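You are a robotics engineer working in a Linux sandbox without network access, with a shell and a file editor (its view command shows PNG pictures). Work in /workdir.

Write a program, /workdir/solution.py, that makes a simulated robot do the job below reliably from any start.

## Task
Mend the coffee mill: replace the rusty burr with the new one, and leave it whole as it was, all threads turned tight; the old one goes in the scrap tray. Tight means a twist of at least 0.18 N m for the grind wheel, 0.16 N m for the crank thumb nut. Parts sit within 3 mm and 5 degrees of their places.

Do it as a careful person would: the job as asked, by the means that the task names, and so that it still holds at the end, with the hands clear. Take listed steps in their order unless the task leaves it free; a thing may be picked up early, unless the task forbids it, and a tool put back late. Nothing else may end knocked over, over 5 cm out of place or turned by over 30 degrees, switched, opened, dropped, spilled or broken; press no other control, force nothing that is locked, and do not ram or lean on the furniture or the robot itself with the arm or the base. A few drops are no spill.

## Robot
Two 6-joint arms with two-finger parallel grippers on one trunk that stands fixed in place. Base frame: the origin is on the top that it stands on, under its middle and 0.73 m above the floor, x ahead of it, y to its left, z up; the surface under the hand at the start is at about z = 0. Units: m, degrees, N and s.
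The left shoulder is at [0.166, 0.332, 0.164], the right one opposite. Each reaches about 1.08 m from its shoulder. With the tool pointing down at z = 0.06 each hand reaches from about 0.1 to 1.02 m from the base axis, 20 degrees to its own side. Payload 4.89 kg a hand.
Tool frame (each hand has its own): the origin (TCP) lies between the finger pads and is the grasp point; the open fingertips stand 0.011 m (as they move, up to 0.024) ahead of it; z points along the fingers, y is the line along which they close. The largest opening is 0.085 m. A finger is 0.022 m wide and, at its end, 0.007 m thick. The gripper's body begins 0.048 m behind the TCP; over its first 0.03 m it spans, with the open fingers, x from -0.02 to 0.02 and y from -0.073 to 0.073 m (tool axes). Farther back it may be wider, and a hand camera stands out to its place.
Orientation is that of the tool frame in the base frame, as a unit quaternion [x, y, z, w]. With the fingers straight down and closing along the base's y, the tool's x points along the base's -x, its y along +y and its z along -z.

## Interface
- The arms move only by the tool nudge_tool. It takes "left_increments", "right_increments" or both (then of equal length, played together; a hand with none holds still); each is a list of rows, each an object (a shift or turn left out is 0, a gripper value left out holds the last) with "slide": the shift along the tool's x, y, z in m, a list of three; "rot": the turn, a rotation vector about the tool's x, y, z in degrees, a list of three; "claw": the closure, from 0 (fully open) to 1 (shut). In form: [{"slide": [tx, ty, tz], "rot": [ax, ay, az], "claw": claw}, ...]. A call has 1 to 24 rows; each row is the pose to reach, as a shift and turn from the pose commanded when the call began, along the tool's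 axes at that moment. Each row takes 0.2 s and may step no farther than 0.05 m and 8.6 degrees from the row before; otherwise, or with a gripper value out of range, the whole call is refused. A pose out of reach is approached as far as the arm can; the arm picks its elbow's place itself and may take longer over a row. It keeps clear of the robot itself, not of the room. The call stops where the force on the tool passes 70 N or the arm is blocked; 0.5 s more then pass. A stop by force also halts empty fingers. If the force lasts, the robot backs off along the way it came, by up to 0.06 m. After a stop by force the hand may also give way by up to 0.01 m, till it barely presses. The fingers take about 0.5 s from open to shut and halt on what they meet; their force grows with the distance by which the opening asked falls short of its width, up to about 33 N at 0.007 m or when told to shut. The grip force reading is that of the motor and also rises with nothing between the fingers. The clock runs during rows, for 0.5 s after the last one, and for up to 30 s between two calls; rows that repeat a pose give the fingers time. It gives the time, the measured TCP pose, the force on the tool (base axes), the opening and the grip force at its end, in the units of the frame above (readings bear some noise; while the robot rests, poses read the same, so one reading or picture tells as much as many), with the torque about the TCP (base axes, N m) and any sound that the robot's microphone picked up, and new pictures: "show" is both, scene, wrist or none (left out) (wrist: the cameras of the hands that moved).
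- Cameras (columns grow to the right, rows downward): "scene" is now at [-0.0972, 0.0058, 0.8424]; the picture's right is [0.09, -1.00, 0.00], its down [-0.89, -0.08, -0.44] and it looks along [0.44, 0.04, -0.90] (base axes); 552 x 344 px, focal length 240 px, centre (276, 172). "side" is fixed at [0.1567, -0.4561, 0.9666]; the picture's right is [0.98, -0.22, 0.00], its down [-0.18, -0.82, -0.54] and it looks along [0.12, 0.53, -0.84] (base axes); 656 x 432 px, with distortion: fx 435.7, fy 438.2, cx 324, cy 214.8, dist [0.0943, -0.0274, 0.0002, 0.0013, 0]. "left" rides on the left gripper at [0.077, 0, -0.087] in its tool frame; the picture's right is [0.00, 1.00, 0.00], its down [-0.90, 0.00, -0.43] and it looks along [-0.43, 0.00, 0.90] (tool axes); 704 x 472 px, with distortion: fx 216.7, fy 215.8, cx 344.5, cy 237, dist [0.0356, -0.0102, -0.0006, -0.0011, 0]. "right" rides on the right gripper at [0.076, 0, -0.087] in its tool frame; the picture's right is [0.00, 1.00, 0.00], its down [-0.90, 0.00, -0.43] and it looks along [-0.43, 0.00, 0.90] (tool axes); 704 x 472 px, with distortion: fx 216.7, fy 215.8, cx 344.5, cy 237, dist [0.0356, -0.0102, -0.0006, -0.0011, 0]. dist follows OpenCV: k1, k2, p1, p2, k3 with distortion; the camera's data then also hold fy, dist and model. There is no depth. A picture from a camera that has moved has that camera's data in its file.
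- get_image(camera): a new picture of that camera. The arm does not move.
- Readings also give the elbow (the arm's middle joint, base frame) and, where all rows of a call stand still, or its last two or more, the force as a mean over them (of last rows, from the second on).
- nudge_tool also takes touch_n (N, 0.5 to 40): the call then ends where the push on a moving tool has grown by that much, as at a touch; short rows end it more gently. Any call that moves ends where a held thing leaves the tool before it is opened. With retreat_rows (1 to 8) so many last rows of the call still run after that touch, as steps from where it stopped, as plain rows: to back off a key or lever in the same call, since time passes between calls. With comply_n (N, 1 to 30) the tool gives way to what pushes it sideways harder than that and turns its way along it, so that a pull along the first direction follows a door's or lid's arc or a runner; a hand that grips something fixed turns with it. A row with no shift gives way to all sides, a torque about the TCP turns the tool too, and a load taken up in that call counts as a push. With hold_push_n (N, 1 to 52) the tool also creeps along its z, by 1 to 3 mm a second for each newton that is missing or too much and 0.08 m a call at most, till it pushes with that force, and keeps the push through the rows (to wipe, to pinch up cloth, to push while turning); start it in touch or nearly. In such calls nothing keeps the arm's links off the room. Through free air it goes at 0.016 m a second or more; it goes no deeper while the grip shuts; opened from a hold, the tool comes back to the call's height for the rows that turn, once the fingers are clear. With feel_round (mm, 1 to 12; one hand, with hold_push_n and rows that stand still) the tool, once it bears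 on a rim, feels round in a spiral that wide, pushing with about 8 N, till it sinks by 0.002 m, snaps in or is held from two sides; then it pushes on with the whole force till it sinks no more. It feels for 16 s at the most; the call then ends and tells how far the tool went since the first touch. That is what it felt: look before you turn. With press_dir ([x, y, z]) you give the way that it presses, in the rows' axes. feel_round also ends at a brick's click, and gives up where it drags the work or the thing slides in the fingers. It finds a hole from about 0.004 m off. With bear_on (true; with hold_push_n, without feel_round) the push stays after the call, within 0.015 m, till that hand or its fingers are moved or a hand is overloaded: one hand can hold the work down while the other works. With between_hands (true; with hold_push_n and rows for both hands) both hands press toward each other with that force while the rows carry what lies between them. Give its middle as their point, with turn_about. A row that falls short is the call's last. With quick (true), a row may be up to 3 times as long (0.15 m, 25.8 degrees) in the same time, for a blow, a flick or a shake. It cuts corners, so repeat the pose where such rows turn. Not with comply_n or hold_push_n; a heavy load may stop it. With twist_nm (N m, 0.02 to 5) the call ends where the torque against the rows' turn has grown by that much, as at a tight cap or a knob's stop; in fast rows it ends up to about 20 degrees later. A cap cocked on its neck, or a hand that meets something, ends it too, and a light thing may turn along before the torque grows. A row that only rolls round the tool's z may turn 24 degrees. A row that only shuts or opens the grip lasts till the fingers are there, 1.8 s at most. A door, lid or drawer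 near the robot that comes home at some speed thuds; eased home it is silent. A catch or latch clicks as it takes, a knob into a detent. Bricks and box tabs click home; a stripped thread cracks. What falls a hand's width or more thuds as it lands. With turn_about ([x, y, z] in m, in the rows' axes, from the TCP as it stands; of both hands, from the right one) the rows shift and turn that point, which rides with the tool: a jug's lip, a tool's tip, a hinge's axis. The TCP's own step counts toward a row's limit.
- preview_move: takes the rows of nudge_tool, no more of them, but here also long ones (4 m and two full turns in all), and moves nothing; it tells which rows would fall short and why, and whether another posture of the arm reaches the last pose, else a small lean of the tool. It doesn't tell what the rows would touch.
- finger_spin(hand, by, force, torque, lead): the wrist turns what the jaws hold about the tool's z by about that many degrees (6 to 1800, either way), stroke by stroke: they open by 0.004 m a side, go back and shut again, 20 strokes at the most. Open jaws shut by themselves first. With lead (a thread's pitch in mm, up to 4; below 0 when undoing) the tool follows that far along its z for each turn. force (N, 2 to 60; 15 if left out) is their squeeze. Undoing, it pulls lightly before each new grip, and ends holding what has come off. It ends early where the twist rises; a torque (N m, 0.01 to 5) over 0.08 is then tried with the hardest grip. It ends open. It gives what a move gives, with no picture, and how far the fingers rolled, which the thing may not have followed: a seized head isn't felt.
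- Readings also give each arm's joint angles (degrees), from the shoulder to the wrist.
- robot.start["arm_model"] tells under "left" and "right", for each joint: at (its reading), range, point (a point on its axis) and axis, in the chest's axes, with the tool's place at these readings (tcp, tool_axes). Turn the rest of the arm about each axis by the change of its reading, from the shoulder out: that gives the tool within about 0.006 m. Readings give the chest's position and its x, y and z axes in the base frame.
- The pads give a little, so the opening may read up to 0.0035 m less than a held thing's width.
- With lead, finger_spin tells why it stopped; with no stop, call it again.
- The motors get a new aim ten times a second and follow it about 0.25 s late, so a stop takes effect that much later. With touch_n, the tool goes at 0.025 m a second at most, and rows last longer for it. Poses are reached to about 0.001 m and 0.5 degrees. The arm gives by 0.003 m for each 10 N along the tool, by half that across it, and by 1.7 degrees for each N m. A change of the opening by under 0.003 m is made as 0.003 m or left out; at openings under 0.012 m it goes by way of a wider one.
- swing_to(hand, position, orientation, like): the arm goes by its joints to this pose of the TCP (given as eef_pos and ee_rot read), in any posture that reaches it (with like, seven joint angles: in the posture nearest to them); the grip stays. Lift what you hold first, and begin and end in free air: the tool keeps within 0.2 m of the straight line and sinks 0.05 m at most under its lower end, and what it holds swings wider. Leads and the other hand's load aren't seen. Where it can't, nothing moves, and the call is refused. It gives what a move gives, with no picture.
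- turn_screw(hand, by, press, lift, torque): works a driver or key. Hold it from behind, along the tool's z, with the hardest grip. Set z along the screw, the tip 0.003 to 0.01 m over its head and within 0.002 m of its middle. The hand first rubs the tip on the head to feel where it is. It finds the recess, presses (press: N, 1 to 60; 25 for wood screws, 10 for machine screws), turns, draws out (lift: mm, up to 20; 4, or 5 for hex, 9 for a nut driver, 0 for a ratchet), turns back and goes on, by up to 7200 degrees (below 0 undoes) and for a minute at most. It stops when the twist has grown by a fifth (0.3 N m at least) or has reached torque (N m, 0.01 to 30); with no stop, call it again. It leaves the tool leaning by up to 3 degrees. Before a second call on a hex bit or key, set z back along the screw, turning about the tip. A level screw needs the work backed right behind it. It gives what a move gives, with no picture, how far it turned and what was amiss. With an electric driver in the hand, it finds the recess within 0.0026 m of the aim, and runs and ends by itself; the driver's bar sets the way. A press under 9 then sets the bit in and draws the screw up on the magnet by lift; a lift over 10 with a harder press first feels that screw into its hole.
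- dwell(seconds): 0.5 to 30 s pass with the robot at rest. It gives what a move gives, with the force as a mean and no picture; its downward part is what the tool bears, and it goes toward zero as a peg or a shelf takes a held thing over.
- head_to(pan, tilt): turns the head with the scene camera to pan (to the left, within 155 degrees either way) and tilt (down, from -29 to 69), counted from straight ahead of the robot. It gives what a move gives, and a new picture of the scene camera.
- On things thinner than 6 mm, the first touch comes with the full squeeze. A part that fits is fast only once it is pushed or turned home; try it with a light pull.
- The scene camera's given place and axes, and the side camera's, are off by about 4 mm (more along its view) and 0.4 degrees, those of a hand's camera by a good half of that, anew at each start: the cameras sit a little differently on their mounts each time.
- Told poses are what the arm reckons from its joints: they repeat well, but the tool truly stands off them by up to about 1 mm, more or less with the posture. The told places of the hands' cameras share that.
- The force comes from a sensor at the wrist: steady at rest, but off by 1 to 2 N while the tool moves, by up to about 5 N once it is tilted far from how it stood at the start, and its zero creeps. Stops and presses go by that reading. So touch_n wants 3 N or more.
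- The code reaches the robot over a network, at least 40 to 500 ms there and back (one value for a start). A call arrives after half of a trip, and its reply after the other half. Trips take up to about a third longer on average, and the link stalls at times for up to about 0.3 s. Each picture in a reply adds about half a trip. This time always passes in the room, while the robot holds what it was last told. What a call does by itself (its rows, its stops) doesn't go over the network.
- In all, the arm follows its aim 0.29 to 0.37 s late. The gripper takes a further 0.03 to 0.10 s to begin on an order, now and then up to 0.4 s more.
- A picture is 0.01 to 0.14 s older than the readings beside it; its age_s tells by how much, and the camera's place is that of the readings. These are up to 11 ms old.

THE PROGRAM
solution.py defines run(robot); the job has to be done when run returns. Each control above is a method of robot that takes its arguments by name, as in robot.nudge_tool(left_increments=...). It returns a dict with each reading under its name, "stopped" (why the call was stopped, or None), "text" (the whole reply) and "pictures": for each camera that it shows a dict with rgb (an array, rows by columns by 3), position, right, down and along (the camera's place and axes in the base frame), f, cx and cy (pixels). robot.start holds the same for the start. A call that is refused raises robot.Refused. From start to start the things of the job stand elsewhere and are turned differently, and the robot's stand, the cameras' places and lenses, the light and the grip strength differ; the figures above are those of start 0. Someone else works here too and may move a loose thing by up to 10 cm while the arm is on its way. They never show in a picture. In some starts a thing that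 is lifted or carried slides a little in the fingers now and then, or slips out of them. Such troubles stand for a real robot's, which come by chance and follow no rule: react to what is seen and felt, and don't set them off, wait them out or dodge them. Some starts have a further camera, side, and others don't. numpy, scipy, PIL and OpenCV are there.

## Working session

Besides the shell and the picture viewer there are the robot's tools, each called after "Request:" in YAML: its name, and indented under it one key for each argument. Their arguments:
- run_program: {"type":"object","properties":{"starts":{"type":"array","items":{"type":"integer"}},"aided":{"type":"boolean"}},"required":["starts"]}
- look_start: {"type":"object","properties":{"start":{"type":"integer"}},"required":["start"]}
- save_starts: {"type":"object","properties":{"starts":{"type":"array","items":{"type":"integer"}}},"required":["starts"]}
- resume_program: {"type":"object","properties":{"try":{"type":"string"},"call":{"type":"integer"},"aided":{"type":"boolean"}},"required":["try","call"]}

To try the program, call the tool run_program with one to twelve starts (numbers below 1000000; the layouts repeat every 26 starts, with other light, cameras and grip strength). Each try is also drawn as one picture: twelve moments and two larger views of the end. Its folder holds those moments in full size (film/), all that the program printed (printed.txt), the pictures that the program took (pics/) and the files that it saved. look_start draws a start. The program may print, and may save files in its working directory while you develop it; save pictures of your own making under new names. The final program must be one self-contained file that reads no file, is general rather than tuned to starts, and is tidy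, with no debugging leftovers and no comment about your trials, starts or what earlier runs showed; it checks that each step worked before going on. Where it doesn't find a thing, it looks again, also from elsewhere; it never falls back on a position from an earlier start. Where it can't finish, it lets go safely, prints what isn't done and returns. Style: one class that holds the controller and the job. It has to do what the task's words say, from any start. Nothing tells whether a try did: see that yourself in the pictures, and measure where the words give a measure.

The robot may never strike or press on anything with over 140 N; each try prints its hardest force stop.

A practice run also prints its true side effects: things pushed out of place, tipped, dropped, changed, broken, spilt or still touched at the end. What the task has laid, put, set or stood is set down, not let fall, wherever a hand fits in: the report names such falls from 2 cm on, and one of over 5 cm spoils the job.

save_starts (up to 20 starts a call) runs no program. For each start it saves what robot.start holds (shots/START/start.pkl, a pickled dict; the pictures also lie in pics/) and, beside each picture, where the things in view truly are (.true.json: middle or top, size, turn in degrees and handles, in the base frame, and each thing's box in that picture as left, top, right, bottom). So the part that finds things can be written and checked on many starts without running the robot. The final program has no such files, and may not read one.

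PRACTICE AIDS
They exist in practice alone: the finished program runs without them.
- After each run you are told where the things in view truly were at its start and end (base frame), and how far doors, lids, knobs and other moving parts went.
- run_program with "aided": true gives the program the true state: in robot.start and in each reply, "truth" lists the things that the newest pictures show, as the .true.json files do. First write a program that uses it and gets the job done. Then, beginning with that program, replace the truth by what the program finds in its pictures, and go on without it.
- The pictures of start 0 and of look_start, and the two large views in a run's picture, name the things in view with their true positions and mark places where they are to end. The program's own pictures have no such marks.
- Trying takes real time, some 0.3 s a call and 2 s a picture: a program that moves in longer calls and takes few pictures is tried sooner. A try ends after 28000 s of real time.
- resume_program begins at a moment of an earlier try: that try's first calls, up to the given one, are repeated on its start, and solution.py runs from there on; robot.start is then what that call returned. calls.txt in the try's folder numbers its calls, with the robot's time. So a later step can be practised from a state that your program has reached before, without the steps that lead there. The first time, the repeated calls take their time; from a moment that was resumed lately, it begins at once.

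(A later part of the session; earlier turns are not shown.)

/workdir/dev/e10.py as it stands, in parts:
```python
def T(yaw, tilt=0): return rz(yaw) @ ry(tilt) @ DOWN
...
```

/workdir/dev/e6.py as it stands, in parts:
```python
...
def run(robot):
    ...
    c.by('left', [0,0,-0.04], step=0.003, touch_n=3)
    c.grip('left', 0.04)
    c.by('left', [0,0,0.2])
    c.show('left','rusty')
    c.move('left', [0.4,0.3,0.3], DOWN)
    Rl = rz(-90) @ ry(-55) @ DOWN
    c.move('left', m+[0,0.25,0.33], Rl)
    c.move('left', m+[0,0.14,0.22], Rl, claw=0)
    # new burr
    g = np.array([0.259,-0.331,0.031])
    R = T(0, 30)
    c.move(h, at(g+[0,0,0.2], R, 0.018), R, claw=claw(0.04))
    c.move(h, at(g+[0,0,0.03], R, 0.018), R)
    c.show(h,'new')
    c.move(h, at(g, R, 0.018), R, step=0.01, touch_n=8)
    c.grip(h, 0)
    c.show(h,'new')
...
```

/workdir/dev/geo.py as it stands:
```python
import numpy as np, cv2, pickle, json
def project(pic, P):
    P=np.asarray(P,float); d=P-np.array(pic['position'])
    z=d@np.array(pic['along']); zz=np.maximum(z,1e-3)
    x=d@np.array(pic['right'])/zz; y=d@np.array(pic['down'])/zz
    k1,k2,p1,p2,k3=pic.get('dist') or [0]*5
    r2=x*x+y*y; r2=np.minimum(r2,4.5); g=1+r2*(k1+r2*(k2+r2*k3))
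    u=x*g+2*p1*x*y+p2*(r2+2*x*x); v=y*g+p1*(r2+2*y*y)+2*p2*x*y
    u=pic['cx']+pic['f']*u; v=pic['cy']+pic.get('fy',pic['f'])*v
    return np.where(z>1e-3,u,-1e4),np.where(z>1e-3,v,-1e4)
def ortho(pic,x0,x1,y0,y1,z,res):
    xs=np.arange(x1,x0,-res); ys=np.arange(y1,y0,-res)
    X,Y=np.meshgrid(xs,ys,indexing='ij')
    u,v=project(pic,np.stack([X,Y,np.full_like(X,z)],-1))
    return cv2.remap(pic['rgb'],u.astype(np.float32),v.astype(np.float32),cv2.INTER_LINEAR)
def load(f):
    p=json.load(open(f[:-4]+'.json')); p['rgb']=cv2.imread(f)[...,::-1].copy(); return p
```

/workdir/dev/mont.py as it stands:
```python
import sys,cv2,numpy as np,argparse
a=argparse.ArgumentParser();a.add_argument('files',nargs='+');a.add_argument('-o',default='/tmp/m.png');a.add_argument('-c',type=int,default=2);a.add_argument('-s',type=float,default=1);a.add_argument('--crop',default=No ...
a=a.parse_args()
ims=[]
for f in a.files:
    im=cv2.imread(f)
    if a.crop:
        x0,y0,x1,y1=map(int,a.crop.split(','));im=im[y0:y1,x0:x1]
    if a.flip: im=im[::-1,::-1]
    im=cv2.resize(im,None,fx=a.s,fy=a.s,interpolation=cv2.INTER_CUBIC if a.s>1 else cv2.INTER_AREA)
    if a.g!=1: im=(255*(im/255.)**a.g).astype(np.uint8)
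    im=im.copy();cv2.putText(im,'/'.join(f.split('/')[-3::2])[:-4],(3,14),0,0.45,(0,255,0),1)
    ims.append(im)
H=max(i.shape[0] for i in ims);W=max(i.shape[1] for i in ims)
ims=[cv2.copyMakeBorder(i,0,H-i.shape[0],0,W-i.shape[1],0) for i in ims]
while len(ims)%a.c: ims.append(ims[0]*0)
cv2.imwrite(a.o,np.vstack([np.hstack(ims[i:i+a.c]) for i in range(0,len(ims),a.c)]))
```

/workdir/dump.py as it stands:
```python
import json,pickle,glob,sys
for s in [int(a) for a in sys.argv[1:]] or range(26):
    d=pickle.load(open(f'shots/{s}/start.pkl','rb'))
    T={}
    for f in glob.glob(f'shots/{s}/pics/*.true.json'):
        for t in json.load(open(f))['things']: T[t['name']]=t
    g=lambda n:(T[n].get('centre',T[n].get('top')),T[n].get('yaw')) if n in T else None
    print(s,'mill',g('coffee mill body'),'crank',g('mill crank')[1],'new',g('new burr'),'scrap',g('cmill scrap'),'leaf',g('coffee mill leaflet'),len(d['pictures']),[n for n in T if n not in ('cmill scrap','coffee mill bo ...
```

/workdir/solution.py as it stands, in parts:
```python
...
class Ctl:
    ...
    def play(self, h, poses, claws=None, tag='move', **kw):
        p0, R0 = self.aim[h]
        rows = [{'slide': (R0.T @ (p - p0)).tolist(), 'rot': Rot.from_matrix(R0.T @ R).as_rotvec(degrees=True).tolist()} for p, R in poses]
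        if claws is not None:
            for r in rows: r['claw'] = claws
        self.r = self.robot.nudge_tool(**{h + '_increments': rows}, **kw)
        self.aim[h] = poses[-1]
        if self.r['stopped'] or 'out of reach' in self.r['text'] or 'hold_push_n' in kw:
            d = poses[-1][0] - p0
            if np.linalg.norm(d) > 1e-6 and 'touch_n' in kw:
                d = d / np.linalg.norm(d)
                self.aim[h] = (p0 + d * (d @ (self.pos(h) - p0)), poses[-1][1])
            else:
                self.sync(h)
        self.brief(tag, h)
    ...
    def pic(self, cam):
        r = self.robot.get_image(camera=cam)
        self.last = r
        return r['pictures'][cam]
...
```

View /tmp/m.png

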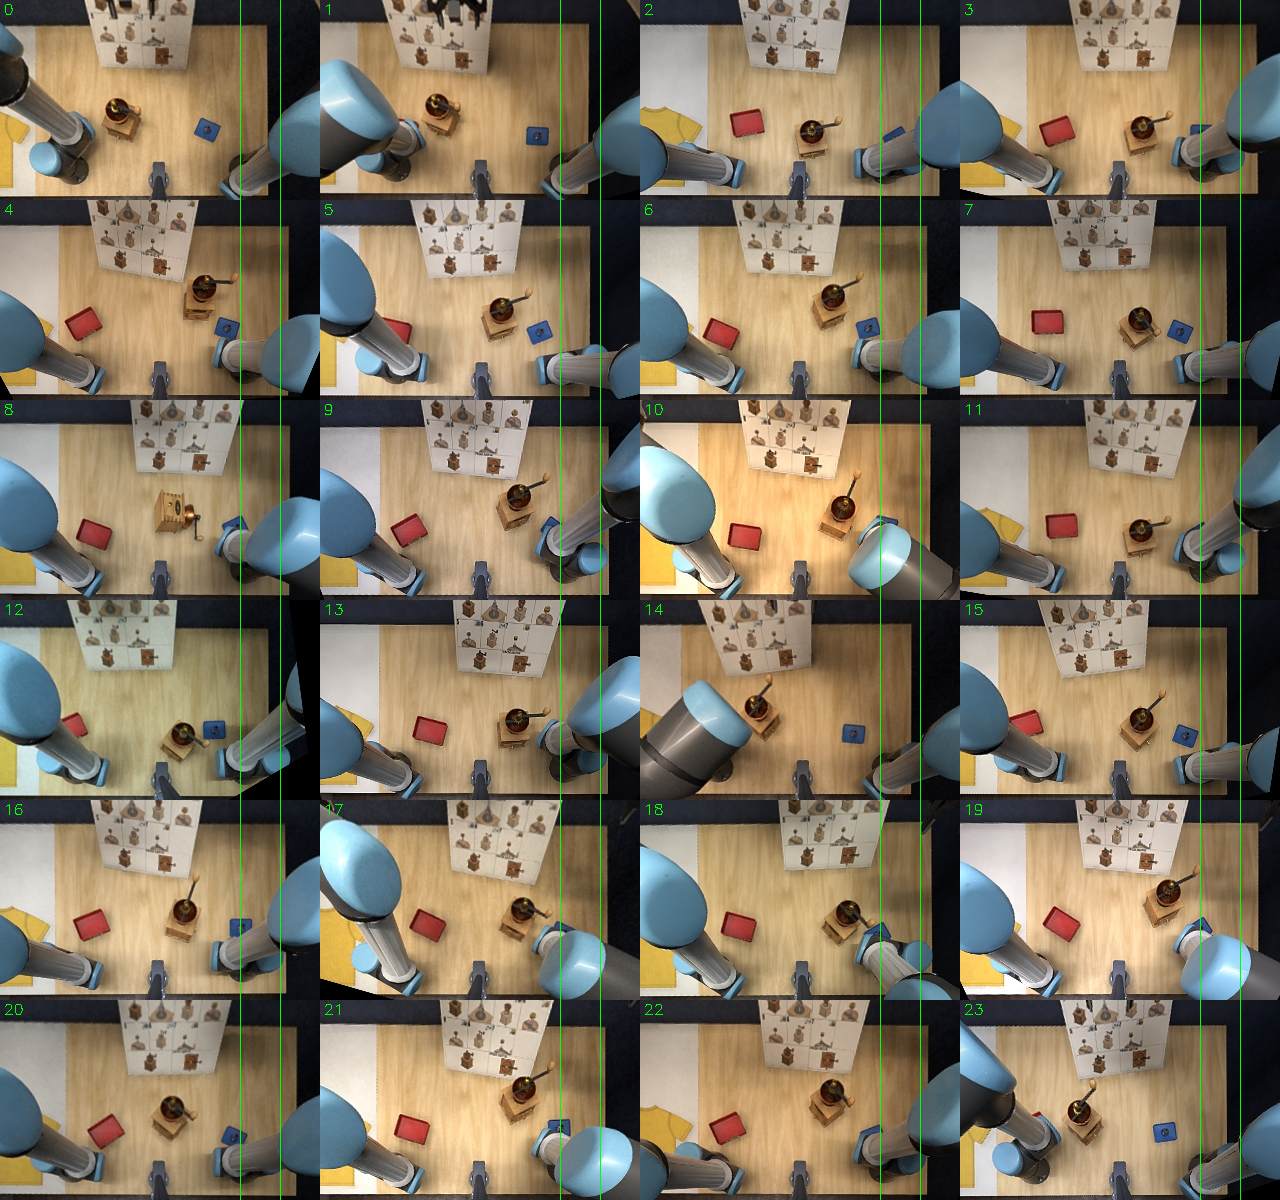

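Request:
save_starts:
  starts: [34,60,86,36,62,44,43]

```text
shots/34: start.pkl, pics/000_scene.true.json, pics/000_right.true.json, pics/000_left.true.json, pics/000_side.true.json
shots/60: start.pkl, pics/000_scene.true.json, pics/000_right.true.json, pics/000_left.true.json, pics/000_side.true.json
shots/86: start.pkl, pics/000_scene.true.json, pics/000_right.true.json, pics/000_left.true.json, pics/000_side.true.json
shots/36: start.pkl, pics/000_scene.true.json, pics/000_right.true.json, pics/000_left.true.json, pics/000_side.true.json
shots/62: start.pkl, pics/000_scene.true.json, pics/000_right.true.json, pics/000_left.true.json, pics/000_side.true.json
shots/44: start.pkl, pics/000_scene.true.json, pics/000_right.true.json, pics/000_left.true.json, pics/000_side.true.json
shots/43: start.pkl, pics/000_scene.true.json, pics/000_right.true.json, pics/000_left.true.json, pics/000_side.true.json
```

```bash
cd /workdir; python3 dump.py 8 34 60 86 10 36 62 18 44 17 43 | cut -c1-170; python3 - <<'EOF'
import pickle,numpy as np
for s in (8,34,60,86,10,36,62,18,44,17,43):
    d=pickle.load(open(f'shots/{s}/start.pkl','rb'))
    print(s,np.round(d['left_eef_pos'],2),np.round(d['right_eef_pos'],2),d['right_joint angles'],list(d['pictures']))
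EOF
```

```text
8 mill ([0.294, -0.084, 0.062], -178.0) crank -179.0 new ([0.26, -0.367, 0.02], -64.0) scrap ([0.218, 0.324, 0.004], -110.0) leaf ([0.625, -0.093, 0.133], -92.0) 4 []
34 mill ([0.275, -0.041, 0.064], 179.0) crank 179.0 new ([0.26, -0.367, 0.02], -64.0) scrap ([0.218, 0.324, 0.004], -110.0) leaf ([0.625, -0.093, 0.133], -92.0) 4 []
60 mill ([0.236, 0.041, 0.064], 161.0) crank 160.0 new ([0.26, -0.367, 0.02], -64.0) scrap ([0.218, 0.324, 0.004], -110.0) leaf ([0.625, -0.093, 0.133], -92.0) 4 []
86 mill ([0.295, -0.084, 0.062], -178.0) crank -179.0 new ([0.26, -0.367, 0.02], -64.0) scrap ([0.218, 0.324, 0.004], -110.0) leaf ([0.625, -0.093, 0.133], -92.0) 4 []
10 mill ([0.277, -0.172, 0.102], -25.0) crank -22.0 new ([0.265, -0.416, 0.02], -104.0) scrap ([0.207, 0.271, 0.004], -99.0) leaf ([0.616, 0.033, 0.133], -98.0) 4 []
36 mill ([0.278, -0.171, 0.102], -25.0) crank -22.0 new ([0.265, -0.416, 0.02], -104.0) scrap ([0.207, 0.271, 0.004], -99.0) leaf ([0.616, 0.033, 0.133], -98.0) 4 []
62 mill ([0.278, -0.171, 0.102], -25.0) crank -22.0 new ([0.265, -0.416, 0.02], -104.0) scrap ([0.207, 0.271, 0.004], -99.0) leaf ([0.616, 0.033, 0.133], -98.0) 4 []
18 mill ([0.255, -0.187, 0.102], -137.0) crank -137.0 new ([0.219, -0.37, 0.02], -61.0) scrap ([0.26, 0.302, 0.004], -106.0) leaf ([0.643, -0.126, 0.133], -88.0) 4 []
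44 mill ([0.255, -0.187, 0.102], -137.0) crank -137.0 new ([0.219, -0.37, 0.02], -61.0) scrap ([0.26, 0.302, 0.004], -106.0) leaf ([0.643, -0.126, 0.133], -88.0) 4 []
17 mill ([0.274, -0.181, 0.102], -119.0) crank -119.0 new ([0.232, -0.413, 0.02], -116.0) scrap ([0.265, 0.253, 0.004], -116.0) leaf ([0.605, -0.085, 0.133], -100.0) 4 []
43 mill ([0.274, -0.181, 0.102], -119.0) crank -119.0 new ([0.232, -0.413, 0.02], -116.0) scrap ([0.265, 0.253, 0.004], -116.0) leaf ([0.605, -0.085, 0.133], -100.0) 4 []
8 [0.47 0.01 0.41] [ 0.41 -0.43  0.46] [-24.7, -19.8, 0.0, 89.1, 69.3, 90.0, -24.7] ['scene', 'right', 'left', 'side']
34 [0.47 0.03 0.39] [ 0.58 -0.5   0.38] [-23.4, 2.4, 0.0, 83.0, 85.4, 90.0, -23.4] ['scene', 'right', 'left', 'side']
60 [ 0.47 -0.    0.39] [ 0.42 -0.38  0.46] [-15.0, -18.7, 0.0, 88.7, 70.1, 90.1, -14.9] ['scene', 'right', 'left', 'side']
86 [ 0.47 -0.03  0.42] [ 0.39 -0.47  0.41] [-31.6, -23.8, 0.0, 98.6, 74.8, 90.0, -31.6] ['scene', 'right', 'left', 'side']
10 [ 0.47 -0.05  0.42] [ 0.33 -0.46  0.43] [-37.1, -32.5, 0.0, 100.5, 68.0, 90.0, -37.1] ['scene', 'right', 'left', 'side']
36 [ 0.47 -0.03  0.39] [ 0.5  -0.52  0.43] [-30.2, -7.3, 0.0, 84.7, 77.4, 90.0, -30.2] ['scene', 'right', 'left', 'side']
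62 [ 0.56 -0.05  0.37] [ 0.33 -0.45  0.47] [-36.9, -30.2, 0.0, 93.2, 63.1, 90.0, -36.9] ['scene', 'right', 'left', 'side']
18 [ 0.47 -0.01  0.45] [ 0.33 -0.34  0.42] [-13.3, -32.2, 0.0, 101.9, 69.7, 90.0, -13.5] ['scene', 'right', 'left', 'side']
44 [ 0.47 -0.05  0.39] [ 0.25 -0.3   0.36] [-3.1, -42.5, 0.0, 113.8, 71.3, 90.0, -3.1] ['scene', 'right', 'left', 'side']
17 [ 0.56 -0.03  0.37] [ 0.37 -0.43  0.42] [-27.0, -27.8, 0.0, 99.7, 72.0, 90.0, -27.0] ['scene', 'right', 'left', 'side']
43 [0.47 0.   0.45] [ 0.37 -0.47  0.37] [-34.6, -28.9, 0.0, 108.3, 79.5, 90.1, -34.6] ['scene', 'right', 'left', 'side']
```

```bash
cd /workdir; cat > dev/col.py <<'EOF'
import sys; sys.path.insert(0,'dev')
from geo import *
import glob
def tones(rgb):
    L=np.log(cv2.GaussianBlur(rgb.astype(np.float32),(0,0),0.8)+6)
    return np.dstack([L[...,1],L[...,0]-L[...,1],L[...,1]-L[...,2]])
if __name__=='__main__':
  for s in [int(x.split('/')[1]) for x in sorted(glob.glob('shots/*'),key=lambda x:int(x.split('/')[1]))]:
    d=pickle.load(open(f'shots/{s}/start.pkl','rb'))
    out=[]
    for cam in ('right','left'):
        p=d['pictures'][cam]; t=tones(p['rgb'][:260])
        m=(t[...,2]>0.15)&(t[...,0]>3.8)
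        w=np.median(t[m],0); sd=np.percentile(t[m]-w,[5,95],axis=0)
        out.append('%s  %s clip %.2f'%(np.round(w,2),np.round(sd.T,2).tolist(),(p['rgb'][:260,:,0]>250).mean()))
    print(s,out[0].replace('0.0','.0').replace('0.','.')[:60] if 0 else '%3d L%.2f a%.2f b%.2f'%(s,*w), np.round(sd.T.astype(float),2).tolist(),out[0][-9:],out[1][-9:])
EOF
python3 dev/col.py; python3 dev/mont.py shots/{0,10,12,14,19,22,34,36,62}/pics/000_right.png -c 3 -s 0.62
```

```text
0   0 L5.25 a0.18 b0.34 [[-0.95, 0.11], [-0.04, 0.21], [-0.09, 0.53]] clip 0.00 clip 0.01
1   1 L5.12 a0.16 b0.32 [[-0.78, 0.14], [-0.04, 0.21], [-0.09, 0.51]] clip 0.00 clip 0.00
2   2 L5.06 a0.23 b0.36 [[-0.57, 0.14], [-0.04, 0.07], [-0.08, 0.48]] clip 0.00 clip 0.00
3   3 L5.11 a0.18 b0.34 [[-0.64, 0.19], [-0.04, 0.06], [-0.08, 0.45]] clip 0.02 clip 0.00
4   4 L5.11 a0.17 b0.31 [[-0.8, 0.16], [-0.03, 0.14], [-0.08, 0.43]] clip 0.00 clip 0.00
5   5 L5.26 a0.14 b0.23 [[-0.85, 0.12], [-0.03, 0.06], [-0.04, 0.09]] clip 0.00 clip 0.00
6   6 L5.16 a0.17 b0.33 [[-0.73, 0.19], [-0.05, 0.08], [-0.08, 0.44]] clip 0.09 clip 0.00
7   7 L4.97 a0.17 b0.31 [[-0.78, 0.17], [-0.03, 0.12], [-0.07, 0.2]] clip 0.00 clip 0.00
8   8 L5.02 a0.13 b0.27 [[-0.72, 0.17], [-0.03, 0.12], [-0.07, 0.21]] clip 0.00 clip 0.00
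9   9 L5.13 a0.14 b0.24 [[-0.77, 0.2], [-0.03, 0.1], [-0.07, 0.41]] clip 0.00 clip 0.00
10  10 L5.01 a0.21 b0.35 [[-0.68, 0.18], [-0.03, 0.06], [-0.08, 0.09]] clip 0.00 clip 0.00
11  11 L5.11 a0.17 b0.33 [[-0.66, 0.21], [-0.04, 0.06], [-0.08, 0.45]] clip 0.00 clip 0.00
12  12 L5.23 a0.18 b0.33 [[-0.61, 0.13], [-0.05, 0.06], [-0.06, 0.09]] clip 0.00 clip 0.02
13  13 L4.98 a0.15 b0.27 [[-0.68, 0.17], [-0.03, 0.06], [-0.07, 0.44]] clip 0.00 clip 0.00
14  14 L5.07 a0.19 b0.38 [[-0.85, 0.11], [-0.04, 0.11], [-0.1, 0.52]] clip 0.00 clip 0.00
15  15 L5.23 a0.15 b0.31 [[-0.85, 0.16], [-0.03, 0.06], [-0.07, 0.21]] clip 0.00 clip 0.03
16  16 L5.16 a0.15 b0.29 [[-0.66, 0.2], [-0.04, 0.15], [-0.07, 0.44]] clip 0.00 clip 0.00
17  17 L5.06 a0.16 b0.32 [[-0.69, 0.16], [-0.02, 0.05], [-0.08, 0.07]] clip 0.00 clip 0.00
18  18 L5.09 a0.18 b0.36 [[-0.67, 0.2], [-0.03, 0.08], [-0.08, 0.29]] clip 0.00 clip 0.00
19  19 L5.07 a0.18 b0.29 [[-0.61, 0.24], [-0.05, 0.1], [-0.08, 0.42]] clip 0.00 clip 0.00
20  20 L5.12 a0.12 b0.24 [[-0.75, 0.12], [-0.02, 0.13], [-0.06, 0.46]] clip 0.00 clip 0.00
21  21 L5.15 a0.16 b0.30 [[-0.7, 0.18], [-0.05, 0.13], [-0.07, 0.44]] clip 0.00 clip 0.00
22  22 L5.09 a0.17 b0.34 [[-0.78, 0.2], [-0.04, 0.06], [-0.08, 0.46]] clip 0.00 clip 0.00
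23  23 L5.18 a0.17 b0.28 [[-0.78, 0.15], [-0.05, 0.18], [-0.08, 0.52]] clip 0.00 clip 0.00
24  24 L5.11 a0.19 b0.32 [[-0.72, 0.18], [-0.03, 0.07], [-0.07, 0.41]] clip 0.00 clip 0.00
25  25 L5.07 a0.20 b0.37 [[-0.71, 0.19], [-0.04, 0.12], [-0.1, 0.25]] clip 0.00 clip 0.00
34  34 L5.06 a0.17 b0.32 [[-0.84, 0.16], [-0.02, 0.07], [-0.07, 0.2]] clip 0.00 clip 0.00
36  36 L5.12 a0.19 b0.34 [[-0.67, 0.18], [-0.04, 0.1], [-0.07, 0.11]] clip 0.00 clip 0.00
43  43 L5.13 a0.17 b0.27 [[-0.73, 0.18], [-0.03, 0.09], [-0.07, 0.41]] clip 0.00 clip 0.00
44  44 L5.00 a0.16 b0.25 [[-0.67, 0.19], [-0.03, 0.08], [-0.06, 0.09]] clip 0.00 clip 0.00
60  60 L5.13 a0.16 b0.28 [[-0.78, 0.14], [-0.02, 0.06], [-0.06, 0.1]] clip 0.00 clip 0.00
62  62 L5.02 a0.17 b0.31 [[-0.67, 0.18], [-0.03, 0.05], [-0.07, 0.08]] clip 0.00 clip 0.00
86  86 L5.14 a0.15 b0.30 [[-0.76, 0.18], [-0.03, 0.11], [-0.07, 0.17]] clip 0.00 clip 0.00
```

View /tmp/m.png

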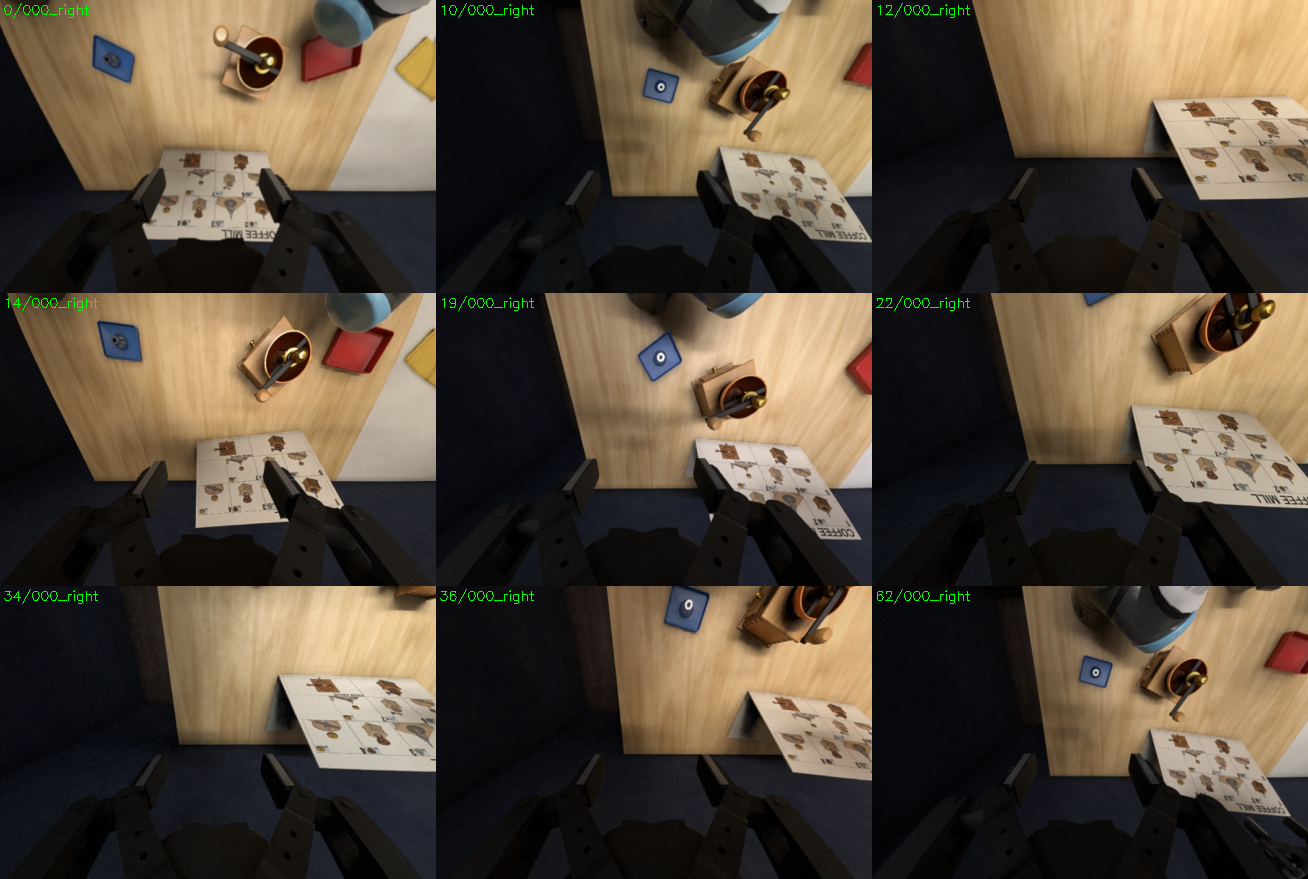

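```bash
mkdir -p /workdir/dev/v1 && cd /workdir && cat > dev/v1/core.py <<'EOF'
"""Replaces the rusty burr of a hand coffee mill with the new one."""
import math
from collections import namedtuple

import cv2
import numpy as np
from scipy.optimize import least_squares
from scipy.spatial.transform import Rotation

Part = namedtuple('Part', 'seat height radius width level ahead tilt period pitch turns')
PARTS = {
    'thumb nut': Part(0.193, 0.017, 0.012, 0.0235, 0.0020, 0.0243, 0, 0, 0.0010, 6),
    'crank': Part(0.181, 0.045, 0.011, 0.0204, 0.0022, 0.0243, 0, 360, 0, 0),
    'collar': Part(0.172, 0.009, 0.012, 0.0232, 0.0018, 0.0243, 0, 90, 0, 0),
    'wheel': Part(0.163, 0.009, 0.017, 0.0332, 0.0020, 0.0234, 0, 0, 0.0015, 6),
    'hopper': Part(0.103, 0.060, 0.050, 0.0220, 0.0470, 0.0243, 0, 180, 0, 0),
    'rusty burr': Part(0.103, 0.031, 0.021, 0.0208, 0.0270, 0.0180, 30, 0, 0, 0),
    'new burr': Part(0.103, 0.031, 0.021, 0.0208, 0.0270, 0.0180, 30, 0, 0, 0),
}
SHAFT_TOP, SHOULDER, MILL_TOP = 0.204, 0.191, 0.226
TRAY_FLOOR = 0.004
FULL_OPENING = 0.0853
WRIST_OFFSET = 0.133
WRIST_LIMIT = 166
CAMERA_OFFSET = np.array([0.077, 0.0, -0.087])
SIDE = {'right': 1, 'left': -1}
DOWN = np.diag([-1.0, 1.0, -1.0])
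UP = np.array([0.0, 0.0, 1.0])


def frame(yaw, tilt=0.0):
    """Tool axes for fingers that point down, turned by yaw and tipped about their closing line."""
    return Rotation.from_euler('ZY', [yaw, tilt], degrees=True).as_matrix() @ DOWN


def along(degrees):
    return np.array([math.cos(math.radians(degrees)), math.sin(math.radians(degrees))])


def bearing(vector):
    return math.degrees(math.atan2(vector[1], vector[0]))


def wrap(degrees, period=360):
    return (degrees + period / 2) % period - period / 2


class MillMender:
    def __init__(self, robot):
        self.robot = robot
        self.state = robot.start
        self.aim = {hand: self.measured(hand) for hand in SIDE}
        chest = np.array(robot.start['chest position'])
        self.base = {hand: chest[:2] + robot.start['arm_model'][hand]['point'][0][:2] for hand in SIDE}
        self.mill = None
        self.mill_yaw = None
        self.laid = {}

    # ---------------------------------------------------------------- arms

    def measured(self, hand):
        return (np.array(self.state[hand + '_eef_pos']),
                Rotation.from_quat(self.state[hand + '_ee_rot']).as_matrix())

    def width(self, hand):
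        return self.state[hand + '_width']

    def wrist(self, hand):
        return self.state[hand + '_joint angles'][6]

    def heading(self, hand, xy):
        """The tool yaw at which the wrist is in the middle of its range over this point."""
        reach = np.asarray(xy)[:2] - self.base[hand]
        skew = math.degrees(math.asin(min(WRIST_OFFSET / np.linalg.norm(reach), 0.9)))
        return bearing(reach) - SIDE[hand] * skew

    def yaw_tilt(self, hand):
        """Yaw and tilt of the commanded pose; the yaw counts the wrist's turns."""
        axes = self.aim[hand][1]
        rough = SIDE[hand] * (self.state[hand + '_joint angles'][0] - self.wrist(hand))
        yaw = rough + wrap(math.degrees(math.atan2(-axes[0, 1], axes[1, 1])) - rough)
        return yaw, math.degrees(math.atan2(-axes[:2, 2] @ along(yaw), -axes[2, 2]))

    def rows(self, hand, poses):
        start, axes = self.aim[hand]
        return [{'slide': (axes.T @ (position - start)).tolist(),
                 'rot': Rotation.from_matrix(axes.T @ turned).as_rotvec(degrees=True).tolist()}
                for position, turned in poses]

    def nudge(self, hand, rows, end, **options):
        """Plays the rows and keeps track of the commanded pose. Tells whether they ran through."""
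        start = self.aim[hand][0]
        self.state = self.robot.nudge_tool(**{hand + '_increments': rows}, **options)
        position, axes = self.measured(hand)
        if not self.state['stopped'] and 'out of reach' not in self.state['text']:
            self.aim[hand] = end
            return True
        way = end[0] - start
        if "row's line" in self.state['text'] and way @ way > 1e-10:
            position = start + way * (way @ (position - start)) / (way @ way)
        self.aim[hand] = (position, axes)
        return False

    def path(self, hand, position, yaw, tilt, step):
        start = self.aim[hand][0]
        yaw0, tilt0 = self.yaw_tilt(hand)
        yaw = yaw0 if yaw is None else yaw
        tilt = tilt0 if tilt is None else tilt
        count = max(1, math.ceil(np.linalg.norm(position - start) / step),
                    math.ceil(math.hypot(yaw - yaw0, tilt - tilt0) / 7.8))
        return [(start + (position - start) * f, frame(yaw0 + (yaw - yaw0) * f, tilt0 + (tilt - tilt0) * f))
                for f in np.arange(1, count + 1) / count]

    def move(self, hand, position, yaw=None, tilt=None, step=0.04, opening=None, **options):
        """Moves in a straight line. Tells whether the hand got there."""
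        poses = self.path(hand, np.asarray(position, float), yaw, tilt, step)
        for first in range(0, len(poses), 22):
            piece = poses[first:first + 22]
            rows = self.rows(hand, piece)
            if opening is not None:
                rows[0]['claw'] = 1 - opening / FULL_OPENING
            if not self.nudge(hand, rows, piece[-1], **options):
                return False
        return True

    def settle(self, hand):
        """In free air, draws the tracked pose toward the measured one, so that no error builds up."""
        (aimed, aimed_axes), (position, axes) = self.aim[hand], self.measured(hand)
        error = Rotation.from_matrix(aimed_axes.T @ axes).as_rotvec()
        self.aim[hand] = (aimed + 0.4 * (position - aimed),
                          aimed_axes @ Rotation.from_rotvec(0.4 * error).as_matrix())

    def shift(self, hand, rise, **options):
        return self.move(hand, self.aim[hand][0] + rise * UP, **options)

    def roll(self, hand, degrees, sink=0.0, rate=23.5, **options):
        """Turns the tool about its own axis; positive is clockwise from above."""
        count = max(1, math.ceil(abs(degrees) / rate))
        for first in range(0, count, 24):
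            share = np.arange(1, min(24, count - first) + 1) / count
            position, axes = self.aim[hand]
            end = (position + axes[:, 2] * sink * share[-1],
                   axes @ Rotation.from_euler('z', degrees * share[-1], degrees=True).as_matrix())
            rows = [{'slide': [0, 0, sink * f], 'rot': [0, 0, degrees * f]} for f in share]
            if not self.nudge(hand, rows, end, **options):
                return False
        return True

    def jaws(self, hand, opening):
        self.nudge(hand, [{'claw': 1 - opening / FULL_OPENING}], self.aim[hand])

    def travel(self, hand, position, yaw, tilt=0.0, hang=0.025, opening=None):
        """Goes up, across and down; hang is how far the fingers or their load reach below the TCP."""
        position = np.asarray(position, float)
        start = self.aim[hand][0]
        way = position[:2] - start[:2]
        top = 0.075
        if self.mill is None or np.linalg.norm(way) > 0.15:
            top = MILL_TOP + 0.012
        elif min(np.linalg.norm(start[:2] + f * way - self.mill) for f in (0, 0.5, 1)) < 0.2:
            top = MILL_TOP + 0.008
        top += hang
        done = start[2] > top - 0.002 or self.move(hand, np.r_[start[:2], top])
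        done = done and self.move(hand, np.r_[position[:2], max(position[2], top)], yaw, tilt, opening=opening)
        done = done and (position[2] > top - 0.0005 or self.move(hand, position, yaw, tilt))
        self.settle(hand)
        return done

    def park(self, hand):
        xy = self.base[hand] + 0.42 * along(-8 * SIDE[hand] if hand == 'left' else 2)
        self.travel(hand, np.r_[xy, 0.34], 0.0)

    # ---------------------------------------------------------------- handling

    @staticmethod
    def tcp(part, xy, bottom, yaw):
        """Where the TCP is when it holds the part upright with its underside at this place."""
        return np.r_[xy, bottom + part.level] - part.ahead * frame(yaw, part.tilt)[:, 2]

    def bottom(self, hand, part):
        position, axes = self.measured(hand)
        return position[2] + part.ahead * axes[2, 2] - part.level

    def lower(self, hand, part, bottom, step=0.001, touch=5):
        """Moves the held part straight up or down to this height. Tells whether nothing was touched."""
        position, axes = self.aim[hand]
        now = position[2] + part.ahead * axes[2, 2] - part.level
        return self.shift(hand, bottom - now, step=step, touch_n=touch)

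    def holds(self, hand, part):
        return abs(self.width(hand) - part.width) < 0.004

    def hang(self, part):
        return max(0.025, part.ahead * math.cos(math.radians(part.tilt)) + part.level)

    def nearest_yaw(self, hand, xy, yaw, period):
        """Of the yaws that the period makes alike, the one nearest to the middle of the wrist's range."""
        middle = self.heading(hand, xy)
        return middle + wrap(yaw - middle, period)

    def grasp(self, hand, part, xy, bottom, yaw):
        """Comes down on the part from above and shuts the fingers on it."""
        target = self.tcp(part, xy, bottom, yaw)
        clear = max(0.02, SHAFT_TOP + 0.012 - bottom - part.level if bottom > 0.05 else 0)
        self.travel(hand, target + clear * UP, yaw, part.tilt, opening=part.width + 0.015)
        self.glance(hand, 'pregrasp')
        self.move(hand, target, step=0.004, touch_n=6)
        self.jaws(hand, 0)
        return self.holds(hand, part)

    def let_go(self, hand, part, rise):
        self.jaws(hand, part.width + 0.013)
        self.shift(hand, rise, step=0.015)
        self.settle(hand)

    def unscrew(self, hand, part):
        """Undoes the held part stroke by stroke until it lifts off its thread."""
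        stroke = 2 * WRIST_LIMIT
        turned = 0
        while turned < 360 * (part.turns + 3):
            self.roll(hand, -stroke, -part.pitch * stroke / 360)
            turned += stroke
            if turned > 360 * part.turns + 60:
                before = self.aim[hand][0]
                if self.shift(hand, 0.006, step=0.002, touch_n=3):
                    return
                self.move(hand, before, step=0.002)
            self.jaws(hand, part.width + 0.012)
            self.roll(hand, WRIST_LIMIT - self.wrist(hand))
            self.jaws(hand, 0)
        raise RuntimeError('it does not come off its thread')

    def twist(self, hand):
        return self.state[hand + '_moment'][2]

    def screw_on(self, hand, part):
        """Runs the held part down its thread and tightens it."""
        self.shift(hand, -0.001)
        turned = 0
        while turned < 360 * (part.turns + 3):
            start = self.wrist(hand)
            room = WRIST_LIMIT - start
            quick = min(room, max(0, 360 * part.turns - 90 - turned))
            free = quick < 1 or self.roll(hand, quick, part.pitch * quick / 360, 20, twist_nm=0.15)
            slow = room - quick
            free = free and (slow < 1 or self.roll(hand, slow, part.pitch * slow / 360, 6, twist_nm=0.12))
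            turned += self.wrist(hand) - start
            if not free and self.tighten(hand):
                self.note('tight after %.0f' % turned)
                return
            self.jaws(hand, part.width + 0.012)
            self.roll(hand, -WRIST_LIMIT - self.wrist(hand))
            self.jaws(hand, 0)
        raise RuntimeError('it does not get tight')

    def tighten(self, hand):
        self.shift(hand, -0.0015)
        for _ in range(25):
            if self.twist(hand) > 0.3:
                return True
            if self.wrist(hand) > WRIST_LIMIT + 4:
                break
            self.roll(hand, 2.5)
        self.shift(hand, 0.0015)
        return False

    def wiggle(self, hand, radius, sway):
        """Bears lightly on the shaft and circles, so that the hole finds it."""
        self.shift(hand, -0.0012)
        centre = self.aim[hand][0]
        yaw, tilt = self.yaw_tilt(hand)
        poses = []
        for i in range(1, 23):
            offset = np.r_[radius * min(1, i / 14) * along(i * 1080 / 22), -0.001 * i / 22]
            poses.append((centre + offset, frame(yaw + sway * math.sin(i * math.pi / 11), tilt)))
        poses += [(centre - 0.001 * UP, frame(yaw, tilt))] * 2
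        self.nudge(hand, self.rows(hand, poses), poses[-1])

    def slide_on(self, hand, part):
        """Slides the held part down the shaft to its seat, or to the top of its thread."""
        goal = part.seat + part.pitch * part.turns
        for attempt in range(6):
            if self.bottom(hand, part) > SHOULDER - 0.003:
                free = self.lower(hand, part, max(SHOULDER - 0.005, goal - 0.003))
            else:
                free = True
            if free and goal < SHOULDER - 0.012:
                free = self.lower(hand, part, goal + 0.004, step=0.0025)
            if free:
                self.lower(hand, part, goal - 0.003)
            self.note('slide_on bottom %.4f goal %.4f' % (self.bottom(hand, part), goal))
            if self.bottom(hand, part) < goal + 0.002:
                return True
            self.glance(hand, 'stuck')
            self.wiggle(hand, 0.0014 + 0.0003 * attempt, 4 + attempt if part.period in (90, 360) else 0)
        return False

    def set_down(self, hand, part, xy, yaw, floor):
        self.travel(hand, self.tcp(part, xy, floor + 0.02, yaw), yaw, part.tilt, self.hang(part))
        if not self.holds(hand, part):
            return False
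        self.lower(hand, part, floor - 0.01, step=0.002, touch=4)
        self.note('set down at %.4f' % self.bottom(hand, part))
        self.let_go(hand, part, 0.03)
        return True

    # ---------------------------------------------------------------- the job

    def mill_grip_yaw(self, hand, part):
        if part.pitch:
            return self.heading(hand, self.mill) - SIDE[hand] * WRIST_LIMIT
        if part.period:
            return self.nearest_yaw(hand, self.mill, self.mill_yaw, min(part.period, 180))
        return self.heading(hand, self.mill)

    def take_off(self, hand, name):
        part = PARTS[name]
        self.measure_mill(hand, name)
        yaw = self.mill_grip_yaw(hand, part)
        if not self.grasp(hand, part, self.mill, part.seat, yaw):
            raise RuntimeError('no grip on the ' + name)
        if part.pitch:
            self.unscrew(hand, part)
        self.glance(hand, 'gripped')
        self.lower(hand, part, SHAFT_TOP + 0.008, step=0.004, touch=8)
        self.glance(hand, 'lifted')
        return wrap(yaw - self.mill_yaw)

    def lay_aside(self, name, offset):
        part = PARTS[name]
        xy, yaw = self.free_spot(name, offset)
        done = self.set_down('right', part, xy, yaw, 0.0)
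        self.laid[name] = xy
        return done

    def put_on(self, name):
        hand, part = 'right', PARTS[name]
        for _ in range(4):
            xy, floor, part_yaw = self.find(hand, name)
            yaw = self.table_grip_yaw(hand, name, xy, part_yaw)
            if not self.grasp(hand, part, xy, floor, yaw):
                self.let_go(hand, part, 0.04)
                continue
            self.glance(hand, 'gripped')
            self.shift(hand, 0.03, step=0.015)
            self.glance(hand, 'lifted')
            if not self.holds(hand, part):
                continue
            offset = wrap(yaw - part_yaw)
            self.measure_mill(hand, name, offset)
            if not self.holds(hand, part):
                continue
            yaw = self.fit_yaw(hand, part, offset)
            self.travel(hand, self.tcp(part, self.mill, SHAFT_TOP + 0.005, yaw), yaw, part.tilt, self.hang(part))
            self.glance(hand, 'hover')
            if not self.holds(hand, part):
                continue
            if not self.slide_on(hand, part):
                self.lower(hand, part, SHAFT_TOP + 0.008, step=0.004, touch=8)
                self.lay_aside(name, offset)
                continue
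            if part.pitch:
                self.screw_on(hand, part)
            self.let_go(hand, part, MILL_TOP + 0.01 - part.seat - part.level)
            return
        raise RuntimeError('the %s does not go on' % name)

    def fit_yaw(self, hand, part, offset):
        if part.pitch:
            return self.heading(hand, self.mill) + SIDE[hand] * WRIST_LIMIT
        if part.period:
            return self.nearest_yaw(hand, self.mill, self.mill_yaw + offset, part.period)
        return self.heading(hand, self.mill)

    def mend(self):
        self.park('left')
        self.survey()
        for name in ('thumb nut', 'crank', 'collar', 'wheel', 'hopper'):
            self.lay_aside(name, self.take_off('right', name))
        self.park('right')
        self.take_off('left', 'rusty burr')
        xy = self.find_scrap_tray()
        self.set_down('left', PARTS['rusty burr'], xy, bearing(xy - self.base['left']), TRAY_FLOOR)
        self.park('left')
        for name in ('new burr', 'hopper', 'wheel', 'collar', 'crank', 'thumb nut'):
            self.put_on(name)
        self.measure_mill('right', 'thumb nut')
        self.park('right')
EOF
cat > dev/v1/aid.py <<'EOF'


import json, traceback
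TN = {'thumb nut': 'crank thumb nut', 'crank': 'mill crank', 'collar': 'lock collar', 'wheel': 'grind wheel', 'hopper': 'mill hopper',
      'rusty burr': 'rusty burr', 'new burr': 'new burr'}


def project(pic, P):
    d = np.asarray(P, float) - np.array(pic['position'])
    z = d @ np.array(pic['along']); zz = np.maximum(z, 1e-3)
    x = d @ np.array(pic['right']) / zz; y = d @ np.array(pic['down']) / zz
    k1, k2, p1, p2, k3 = pic.get('dist') or [0] * 5
    r2 = np.minimum(x * x + y * y, 4.5); g = 1 + r2 * (k1 + r2 * (k2 + r2 * k3))
    u = x * g + 2 * p1 * x * y + p2 * (r2 + 2 * x * x); v = y * g + p1 * (r2 + 2 * y * y) + 2 * p2 * x * y
    return np.where(z > 1e-3, pic['cx'] + pic['f'] * u, -1e4), np.where(z > 1e-3, pic['cy'] + pic.get('fy', pic['f']) * v, -1e4)


class Spy:
    def __init__(self, robot):
        self._r = robot; self.n = 0; self.start = robot.start; self.Refused = robot.Refused; self.log = open('calls.log', 'w')
    def __getattr__(self, k):
        f = getattr(self._r, k)
        def call(**kw):
            r = f(**kw); self.n += 1
            if k == 'nudge_tool':
                h = 'right' if 'right_increments' in kw else 'left'
                import sys
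                fr = sys._getframe(1); names = []
                while fr and len(names) < 4:
                    if fr.f_code.co_name not in ('nudge', 'move', 'shift'): names.append(fr.f_code.co_name)
                    fr = fr.f_back
                g = lambda v: ' '.join('%g' % x for x in v)
                extra = [l for l in r['text'].split('\n') if not l.startswith(('time:', 'left_', 'right_', 'chest', 'head pan')) and 'joints allow' not in l]
                self.log.write('%d t%.0f %s %s [%s] F[%s] M[%s] w%.1f j6 %.0f %s\n' % (self.n, r['time'], '<'.join(names[:3]), h[0], g(r[h + '_eef_pos']), g(r[h + '_force']), g(r[h + '_moment']), r[h + '_width'] * 1000, r[h + '_joint angles'][6], ' | '.join(extra)[:200]))
                self.log.flush()
                odd = [l for l in extra if 'by as much as was asked' not in l and 'torque grew' not in l]
                if odd: print('!', self.n, '<'.join(names[:3]), ' | '.join(odd)[:160])
            return r
        return call


class Aided(MillMender):
    def __init__(self, robot):
        super().__init__(robot)
        self.T = {}; self.cur = ''; self.out = open('views.jsonl', 'w'); self.cal = set(); self.used = []
    def note(self, s):
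        self.robot.log.write('# %s: %s\n' % (self.cur, s))
        if 'tight' in s: print(self.robot.n, self.cur, s)
    def glance(self, hand, tag):
        r = self.robot.get_image(camera=hand)
        for t in r['truth']:
            c = t.get('centre', t.get('top')); o = self.T.get(t['name'])
            if o and t['name'] != TN.get(self.cur) and np.linalg.norm(np.array(c[:2]) - o.get('centre', o.get('top'))[:2]) > 0.012 and 'drawer' not in t['name']:
                print('MOVED', self.robot.n, self.cur, tag, t['name'], o.get('centre', o.get('top')), o.get('yaw'), '->', c, t.get('yaw'), t.get('tilt'))
            self.T[t['name']] = t
        self.seen = {t['name'] for t in r['truth']}
        self.out.write(json.dumps({'n': self.robot.n, 'hand': hand, 'tag': tag, 'part': self.cur, 'pos': list(r[hand + '_eef_pos']), 'rot': list(r[hand + '_ee_rot']), 'width': r[hand + '_width'], 'truth': r['truth']}) + '\n'); self.out.flush()
        t = self.T.get(TN.get(self.cur))
        if t and tag in ('gripped', 'lifted', 'hover', 'stuck', 'mill+', 'spot', 'tray'):
            p, R = self.measured(hand)
            c = np.array(t['centre'])
            if self.cur == 'crank': c[:2] -= 0.05 * along(t['yaw'])
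            b = self.T['coffee mill body']
            self.robot.log.write('# %s %s inhand %s tilt %s dyaw %.0f | from mill %s dyaw %.0f\n' % (self.cur, tag, np.round(R.T @ (c - p) * 1000, 1), t.get('tilt'), wrap(t['yaw'] - self.yaw_tilt(hand)[0]), np.round((c[:2] - b['centre'][:2]) * 1000), wrap(t['yaw'] - b['yaw'])))
        return r['pictures'][hand]
    def view(self, hand, xy, z, yaw, tag, tilt=0, hang=0.025, opening=None):
        pos = np.r_[xy - (frame(yaw, tilt) @ CAMERA_OFFSET)[:2], z]
        self.travel(hand, pos, yaw, tilt, hang, opening)
        return self.glance(hand, tag)
    def get_mill(self):
        b = self.T['coffee mill body']
        self.mill = np.array(b['centre'][:2]); self.mill_yaw = b['yaw']
    def survey(self):
        pics = []
        for xy in ([0.27, -0.03], [0.40, -0.30]):
            pics.append(self.view('right', np.array(xy), 0.40, 0, 'survey', opening=0.085))
        self.get_mill()
        xs = np.arange(0.1, 0.8, 0.005); ys = np.arange(-0.8, 0.3, 0.005)
        X, Y = np.meshgrid(xs, ys, indexing='ij'); self.grid = np.dstack([X, Y])
        wood = np.zeros(X.shape, bool)
        for p in pics:
            L = np.log(cv2.GaussianBlur(p['rgb'].astype(np.float32), (0, 0), 0.8) + 6)
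            t = np.dstack([L[..., 1], L[..., 0] - L[..., 1], L[..., 1] - L[..., 2]])
            top = t[:260]; t = t - np.median(top[(top[..., 2] > 0.15) & (top[..., 0] > 3.8)], 0)
            m = (t[..., 0] > -1.2) & (abs(t[..., 1]) < 0.12) & (t[..., 2] > -0.11) & (t[..., 2] < 0.25)
            m = cv2.morphologyEx(m.astype(np.uint8), cv2.MORPH_OPEN, np.ones((9, 9), np.uint8))
            u, v = project(p, np.dstack([X, Y, 0 * X]))
            wood |= cv2.remap(m, u.astype(np.float32), v.astype(np.float32), cv2.INTER_NEAREST) > 0
        wood[[0, -1]] = False; wood[:, [0, -1]] = False
        self.room = cv2.distanceTransform(wood.astype(np.uint8), cv2.DIST_L2, 5) * 0.005
        cv2.imwrite('room.png', np.clip(self.room[::-1, ::-1] * 1500, 0, 255).astype(np.uint8))
    def free_spot(self, name, offset):
        part = PARTS[name]
        size = {'crank': 0.06, 'hopper': 0.05}.get(name, 0.02)
        g = self.grid; reach = g - self.base['right']; r = np.linalg.norm(reach, axis=2)
        gap = np.minimum(self.room + 0.01, np.linalg.norm(g - self.mill, axis=2) - 0.14) - size
        for n, xy, s in self.used:
            if n != name: gap = np.minimum(gap, np.linalg.norm(g - xy, axis=2) - s - size)
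        ideal = self.base['right'] + np.array([0.40, 0.10 if name != 'crank' and name != 'hopper' else -0.05])
        score = np.minimum(gap, 0.07) - 0.12 * np.linalg.norm(g - ideal, axis=2) - (r < 0.31) - (r > 0.7)
        i = np.unravel_index(np.argmax(score), score.shape); xy = g[i].copy()
        self.used = [u for u in self.used if u[0] != name] + [(name, xy.copy(), size)]
        yaw = self.heading('right', xy)
        if name == 'crank':
            yaw = self.nearest_yaw('right', xy, self.mill_yaw + offset, 360); xy = xy - 0.048 * along(self.mill_yaw)
        self.note('spot %s gap %.3f' % (xy, gap[i]))
        self.view('right', xy, 0.085 + self.hang(part), yaw, 'spot', hang=self.hang(part))
        return xy, yaw
    def measure_mill(self, hand, name, offset=None):
        self.cur = name; part = PARTS[name]; h = self.heading(hand, self.mill)
        if hand not in self.cal:
            self.cal.add(hand)
            for z, d, tilt in ((0.34, 0, 0), (0.26, -120, 0), (0.26, 0, 0), (0.26, 120, 0)):
                self.view(hand, self.mill, z, h + d, 'cal', tilt, opening=0.085)
            self.view(hand, self.mill + 0.01 * along(h), 0.26, h, 'cal', 30); self.get_mill()
        for _ in range(3):
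            old = self.mill
            if offset is None:
                yaw = self.mill_grip_yaw(hand, part); hang = 0.025
            else:
                yaw = self.fit_yaw(hand, part, offset); hang = self.hang(part)
            self.view(hand, self.mill + (0.035 * along(yaw) if part.tilt else 0), MILL_TOP + 0.01 + hang, yaw, 'mill' if offset is None else 'mill+', part.tilt, hang, 0.06 if offset is None else None)
            self.get_mill()
            if np.linalg.norm(old - self.mill) < 0.01: break
    def where(self, name):
        t = self.T[TN[name]]; xy = np.array(t['centre'][:2])
        if name == 'crank': xy = xy - 0.05 * along(t['yaw'])
        return xy, t
    def find(self, hand, name):
        self.cur = ''; part = PARTS[name]
        xy = self.laid.get(name, self.where(name)[0])
        if self.width(hand) < 0.01: self.jaws(hand, 0.04)
        yaw = bearing(xy - self.base[hand])
        self.view(hand, xy + (0.02 * along(yaw) if part.tilt else 0), 0.2, yaw, 'far ' + name, part.tilt, opening=0.06)
        for _ in range(3):
            xy, t = self.where(name); yaw = bearing(xy - self.base[hand])
            self.view(hand, xy + (0.02 * along(yaw) if part.tilt else 0), 0.10 if name in ('hopper', 'crank', 'new burr') else 0.06, yaw, 'near ' + name, part.tilt)
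            if np.linalg.norm(self.where(name)[0] - xy) < 0.01: break
        xy, t = self.where(name); self.cur = name
        if t['tilt'] > 12 or t['foot_top_z'][0] > 0.01: raise RuntimeError('lying %s' % t)
        self.laid[name] = xy
        return xy, max(0, t['foot_top_z'][0]), t['yaw']
    def table_grip_yaw(self, hand, name, xy, part_yaw):
        if name == 'crank':
            return self.nearest_yaw(hand, xy, part_yaw + wrap(self.mill_grip_yaw(hand, PARTS[name]) - self.mill_yaw), 360)
        if name == 'hopper': return self.nearest_yaw(hand, xy, part_yaw, 180)
        return bearing(xy - self.base[hand])
    def find_scrap_tray(self):
        for _ in range(2):
            xy = np.array(self.T['cmill scrap']['top'][:2]); yaw = bearing(xy - self.base['left'])
            self.view('left', xy + 0.05 * along(yaw), 0.2, yaw, 'tray', 30, 0.045)
            if np.linalg.norm(xy - self.T['cmill scrap']['top'][:2]) < 0.01: break
        return xy


def run(robot):
    m = Aided(Spy(robot))
    try:
        m.mend()
        print('done')
    except Exception:
        print(traceback.format_exc()[-500:])
        for h in SIDE: m.glance(h, 'fail')
        m.robot.get_image(camera='scene')
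EOF
cat dev/v1/core.py dev/v1/aid.py > solution.py; python3 -c "import solution"; python3 -c "
import pickle; d=pickle.load(open('shots/4/start.pkl','rb')); print([k for k in d]); print(d['arm_model']['left']['point'][0])"; grep -rh "out of reach" runs/*/printed.txt | head -5 | cut -c1-400
```

```text
['stopped', 'text', 'time', 'left_eef_pos', 'left_ee_rot', 'left_force', 'left_moment', 'left_width', 'left_gripper_force', 'left_joint angles', 'left_elbow', 'right_eef_pos', 'right_ee_rot', 'right_force', 'right_moment', 'right_width', 'right_gripper_force', 'right_joint angles', 'right_elbow', 'chest position', 'chest axes', 'head pan, tilt', 'pictures', 'arm_model']
[0.06, 0.42, 0.0]
     right hand out of reach, approached as far as the arm can: row 2 (row 2: the arm would meet the robot's body; short by 0.009 m and 0.0 degrees) | right joints allow a turn about the tool's z of: [0.0, -160.0]
```

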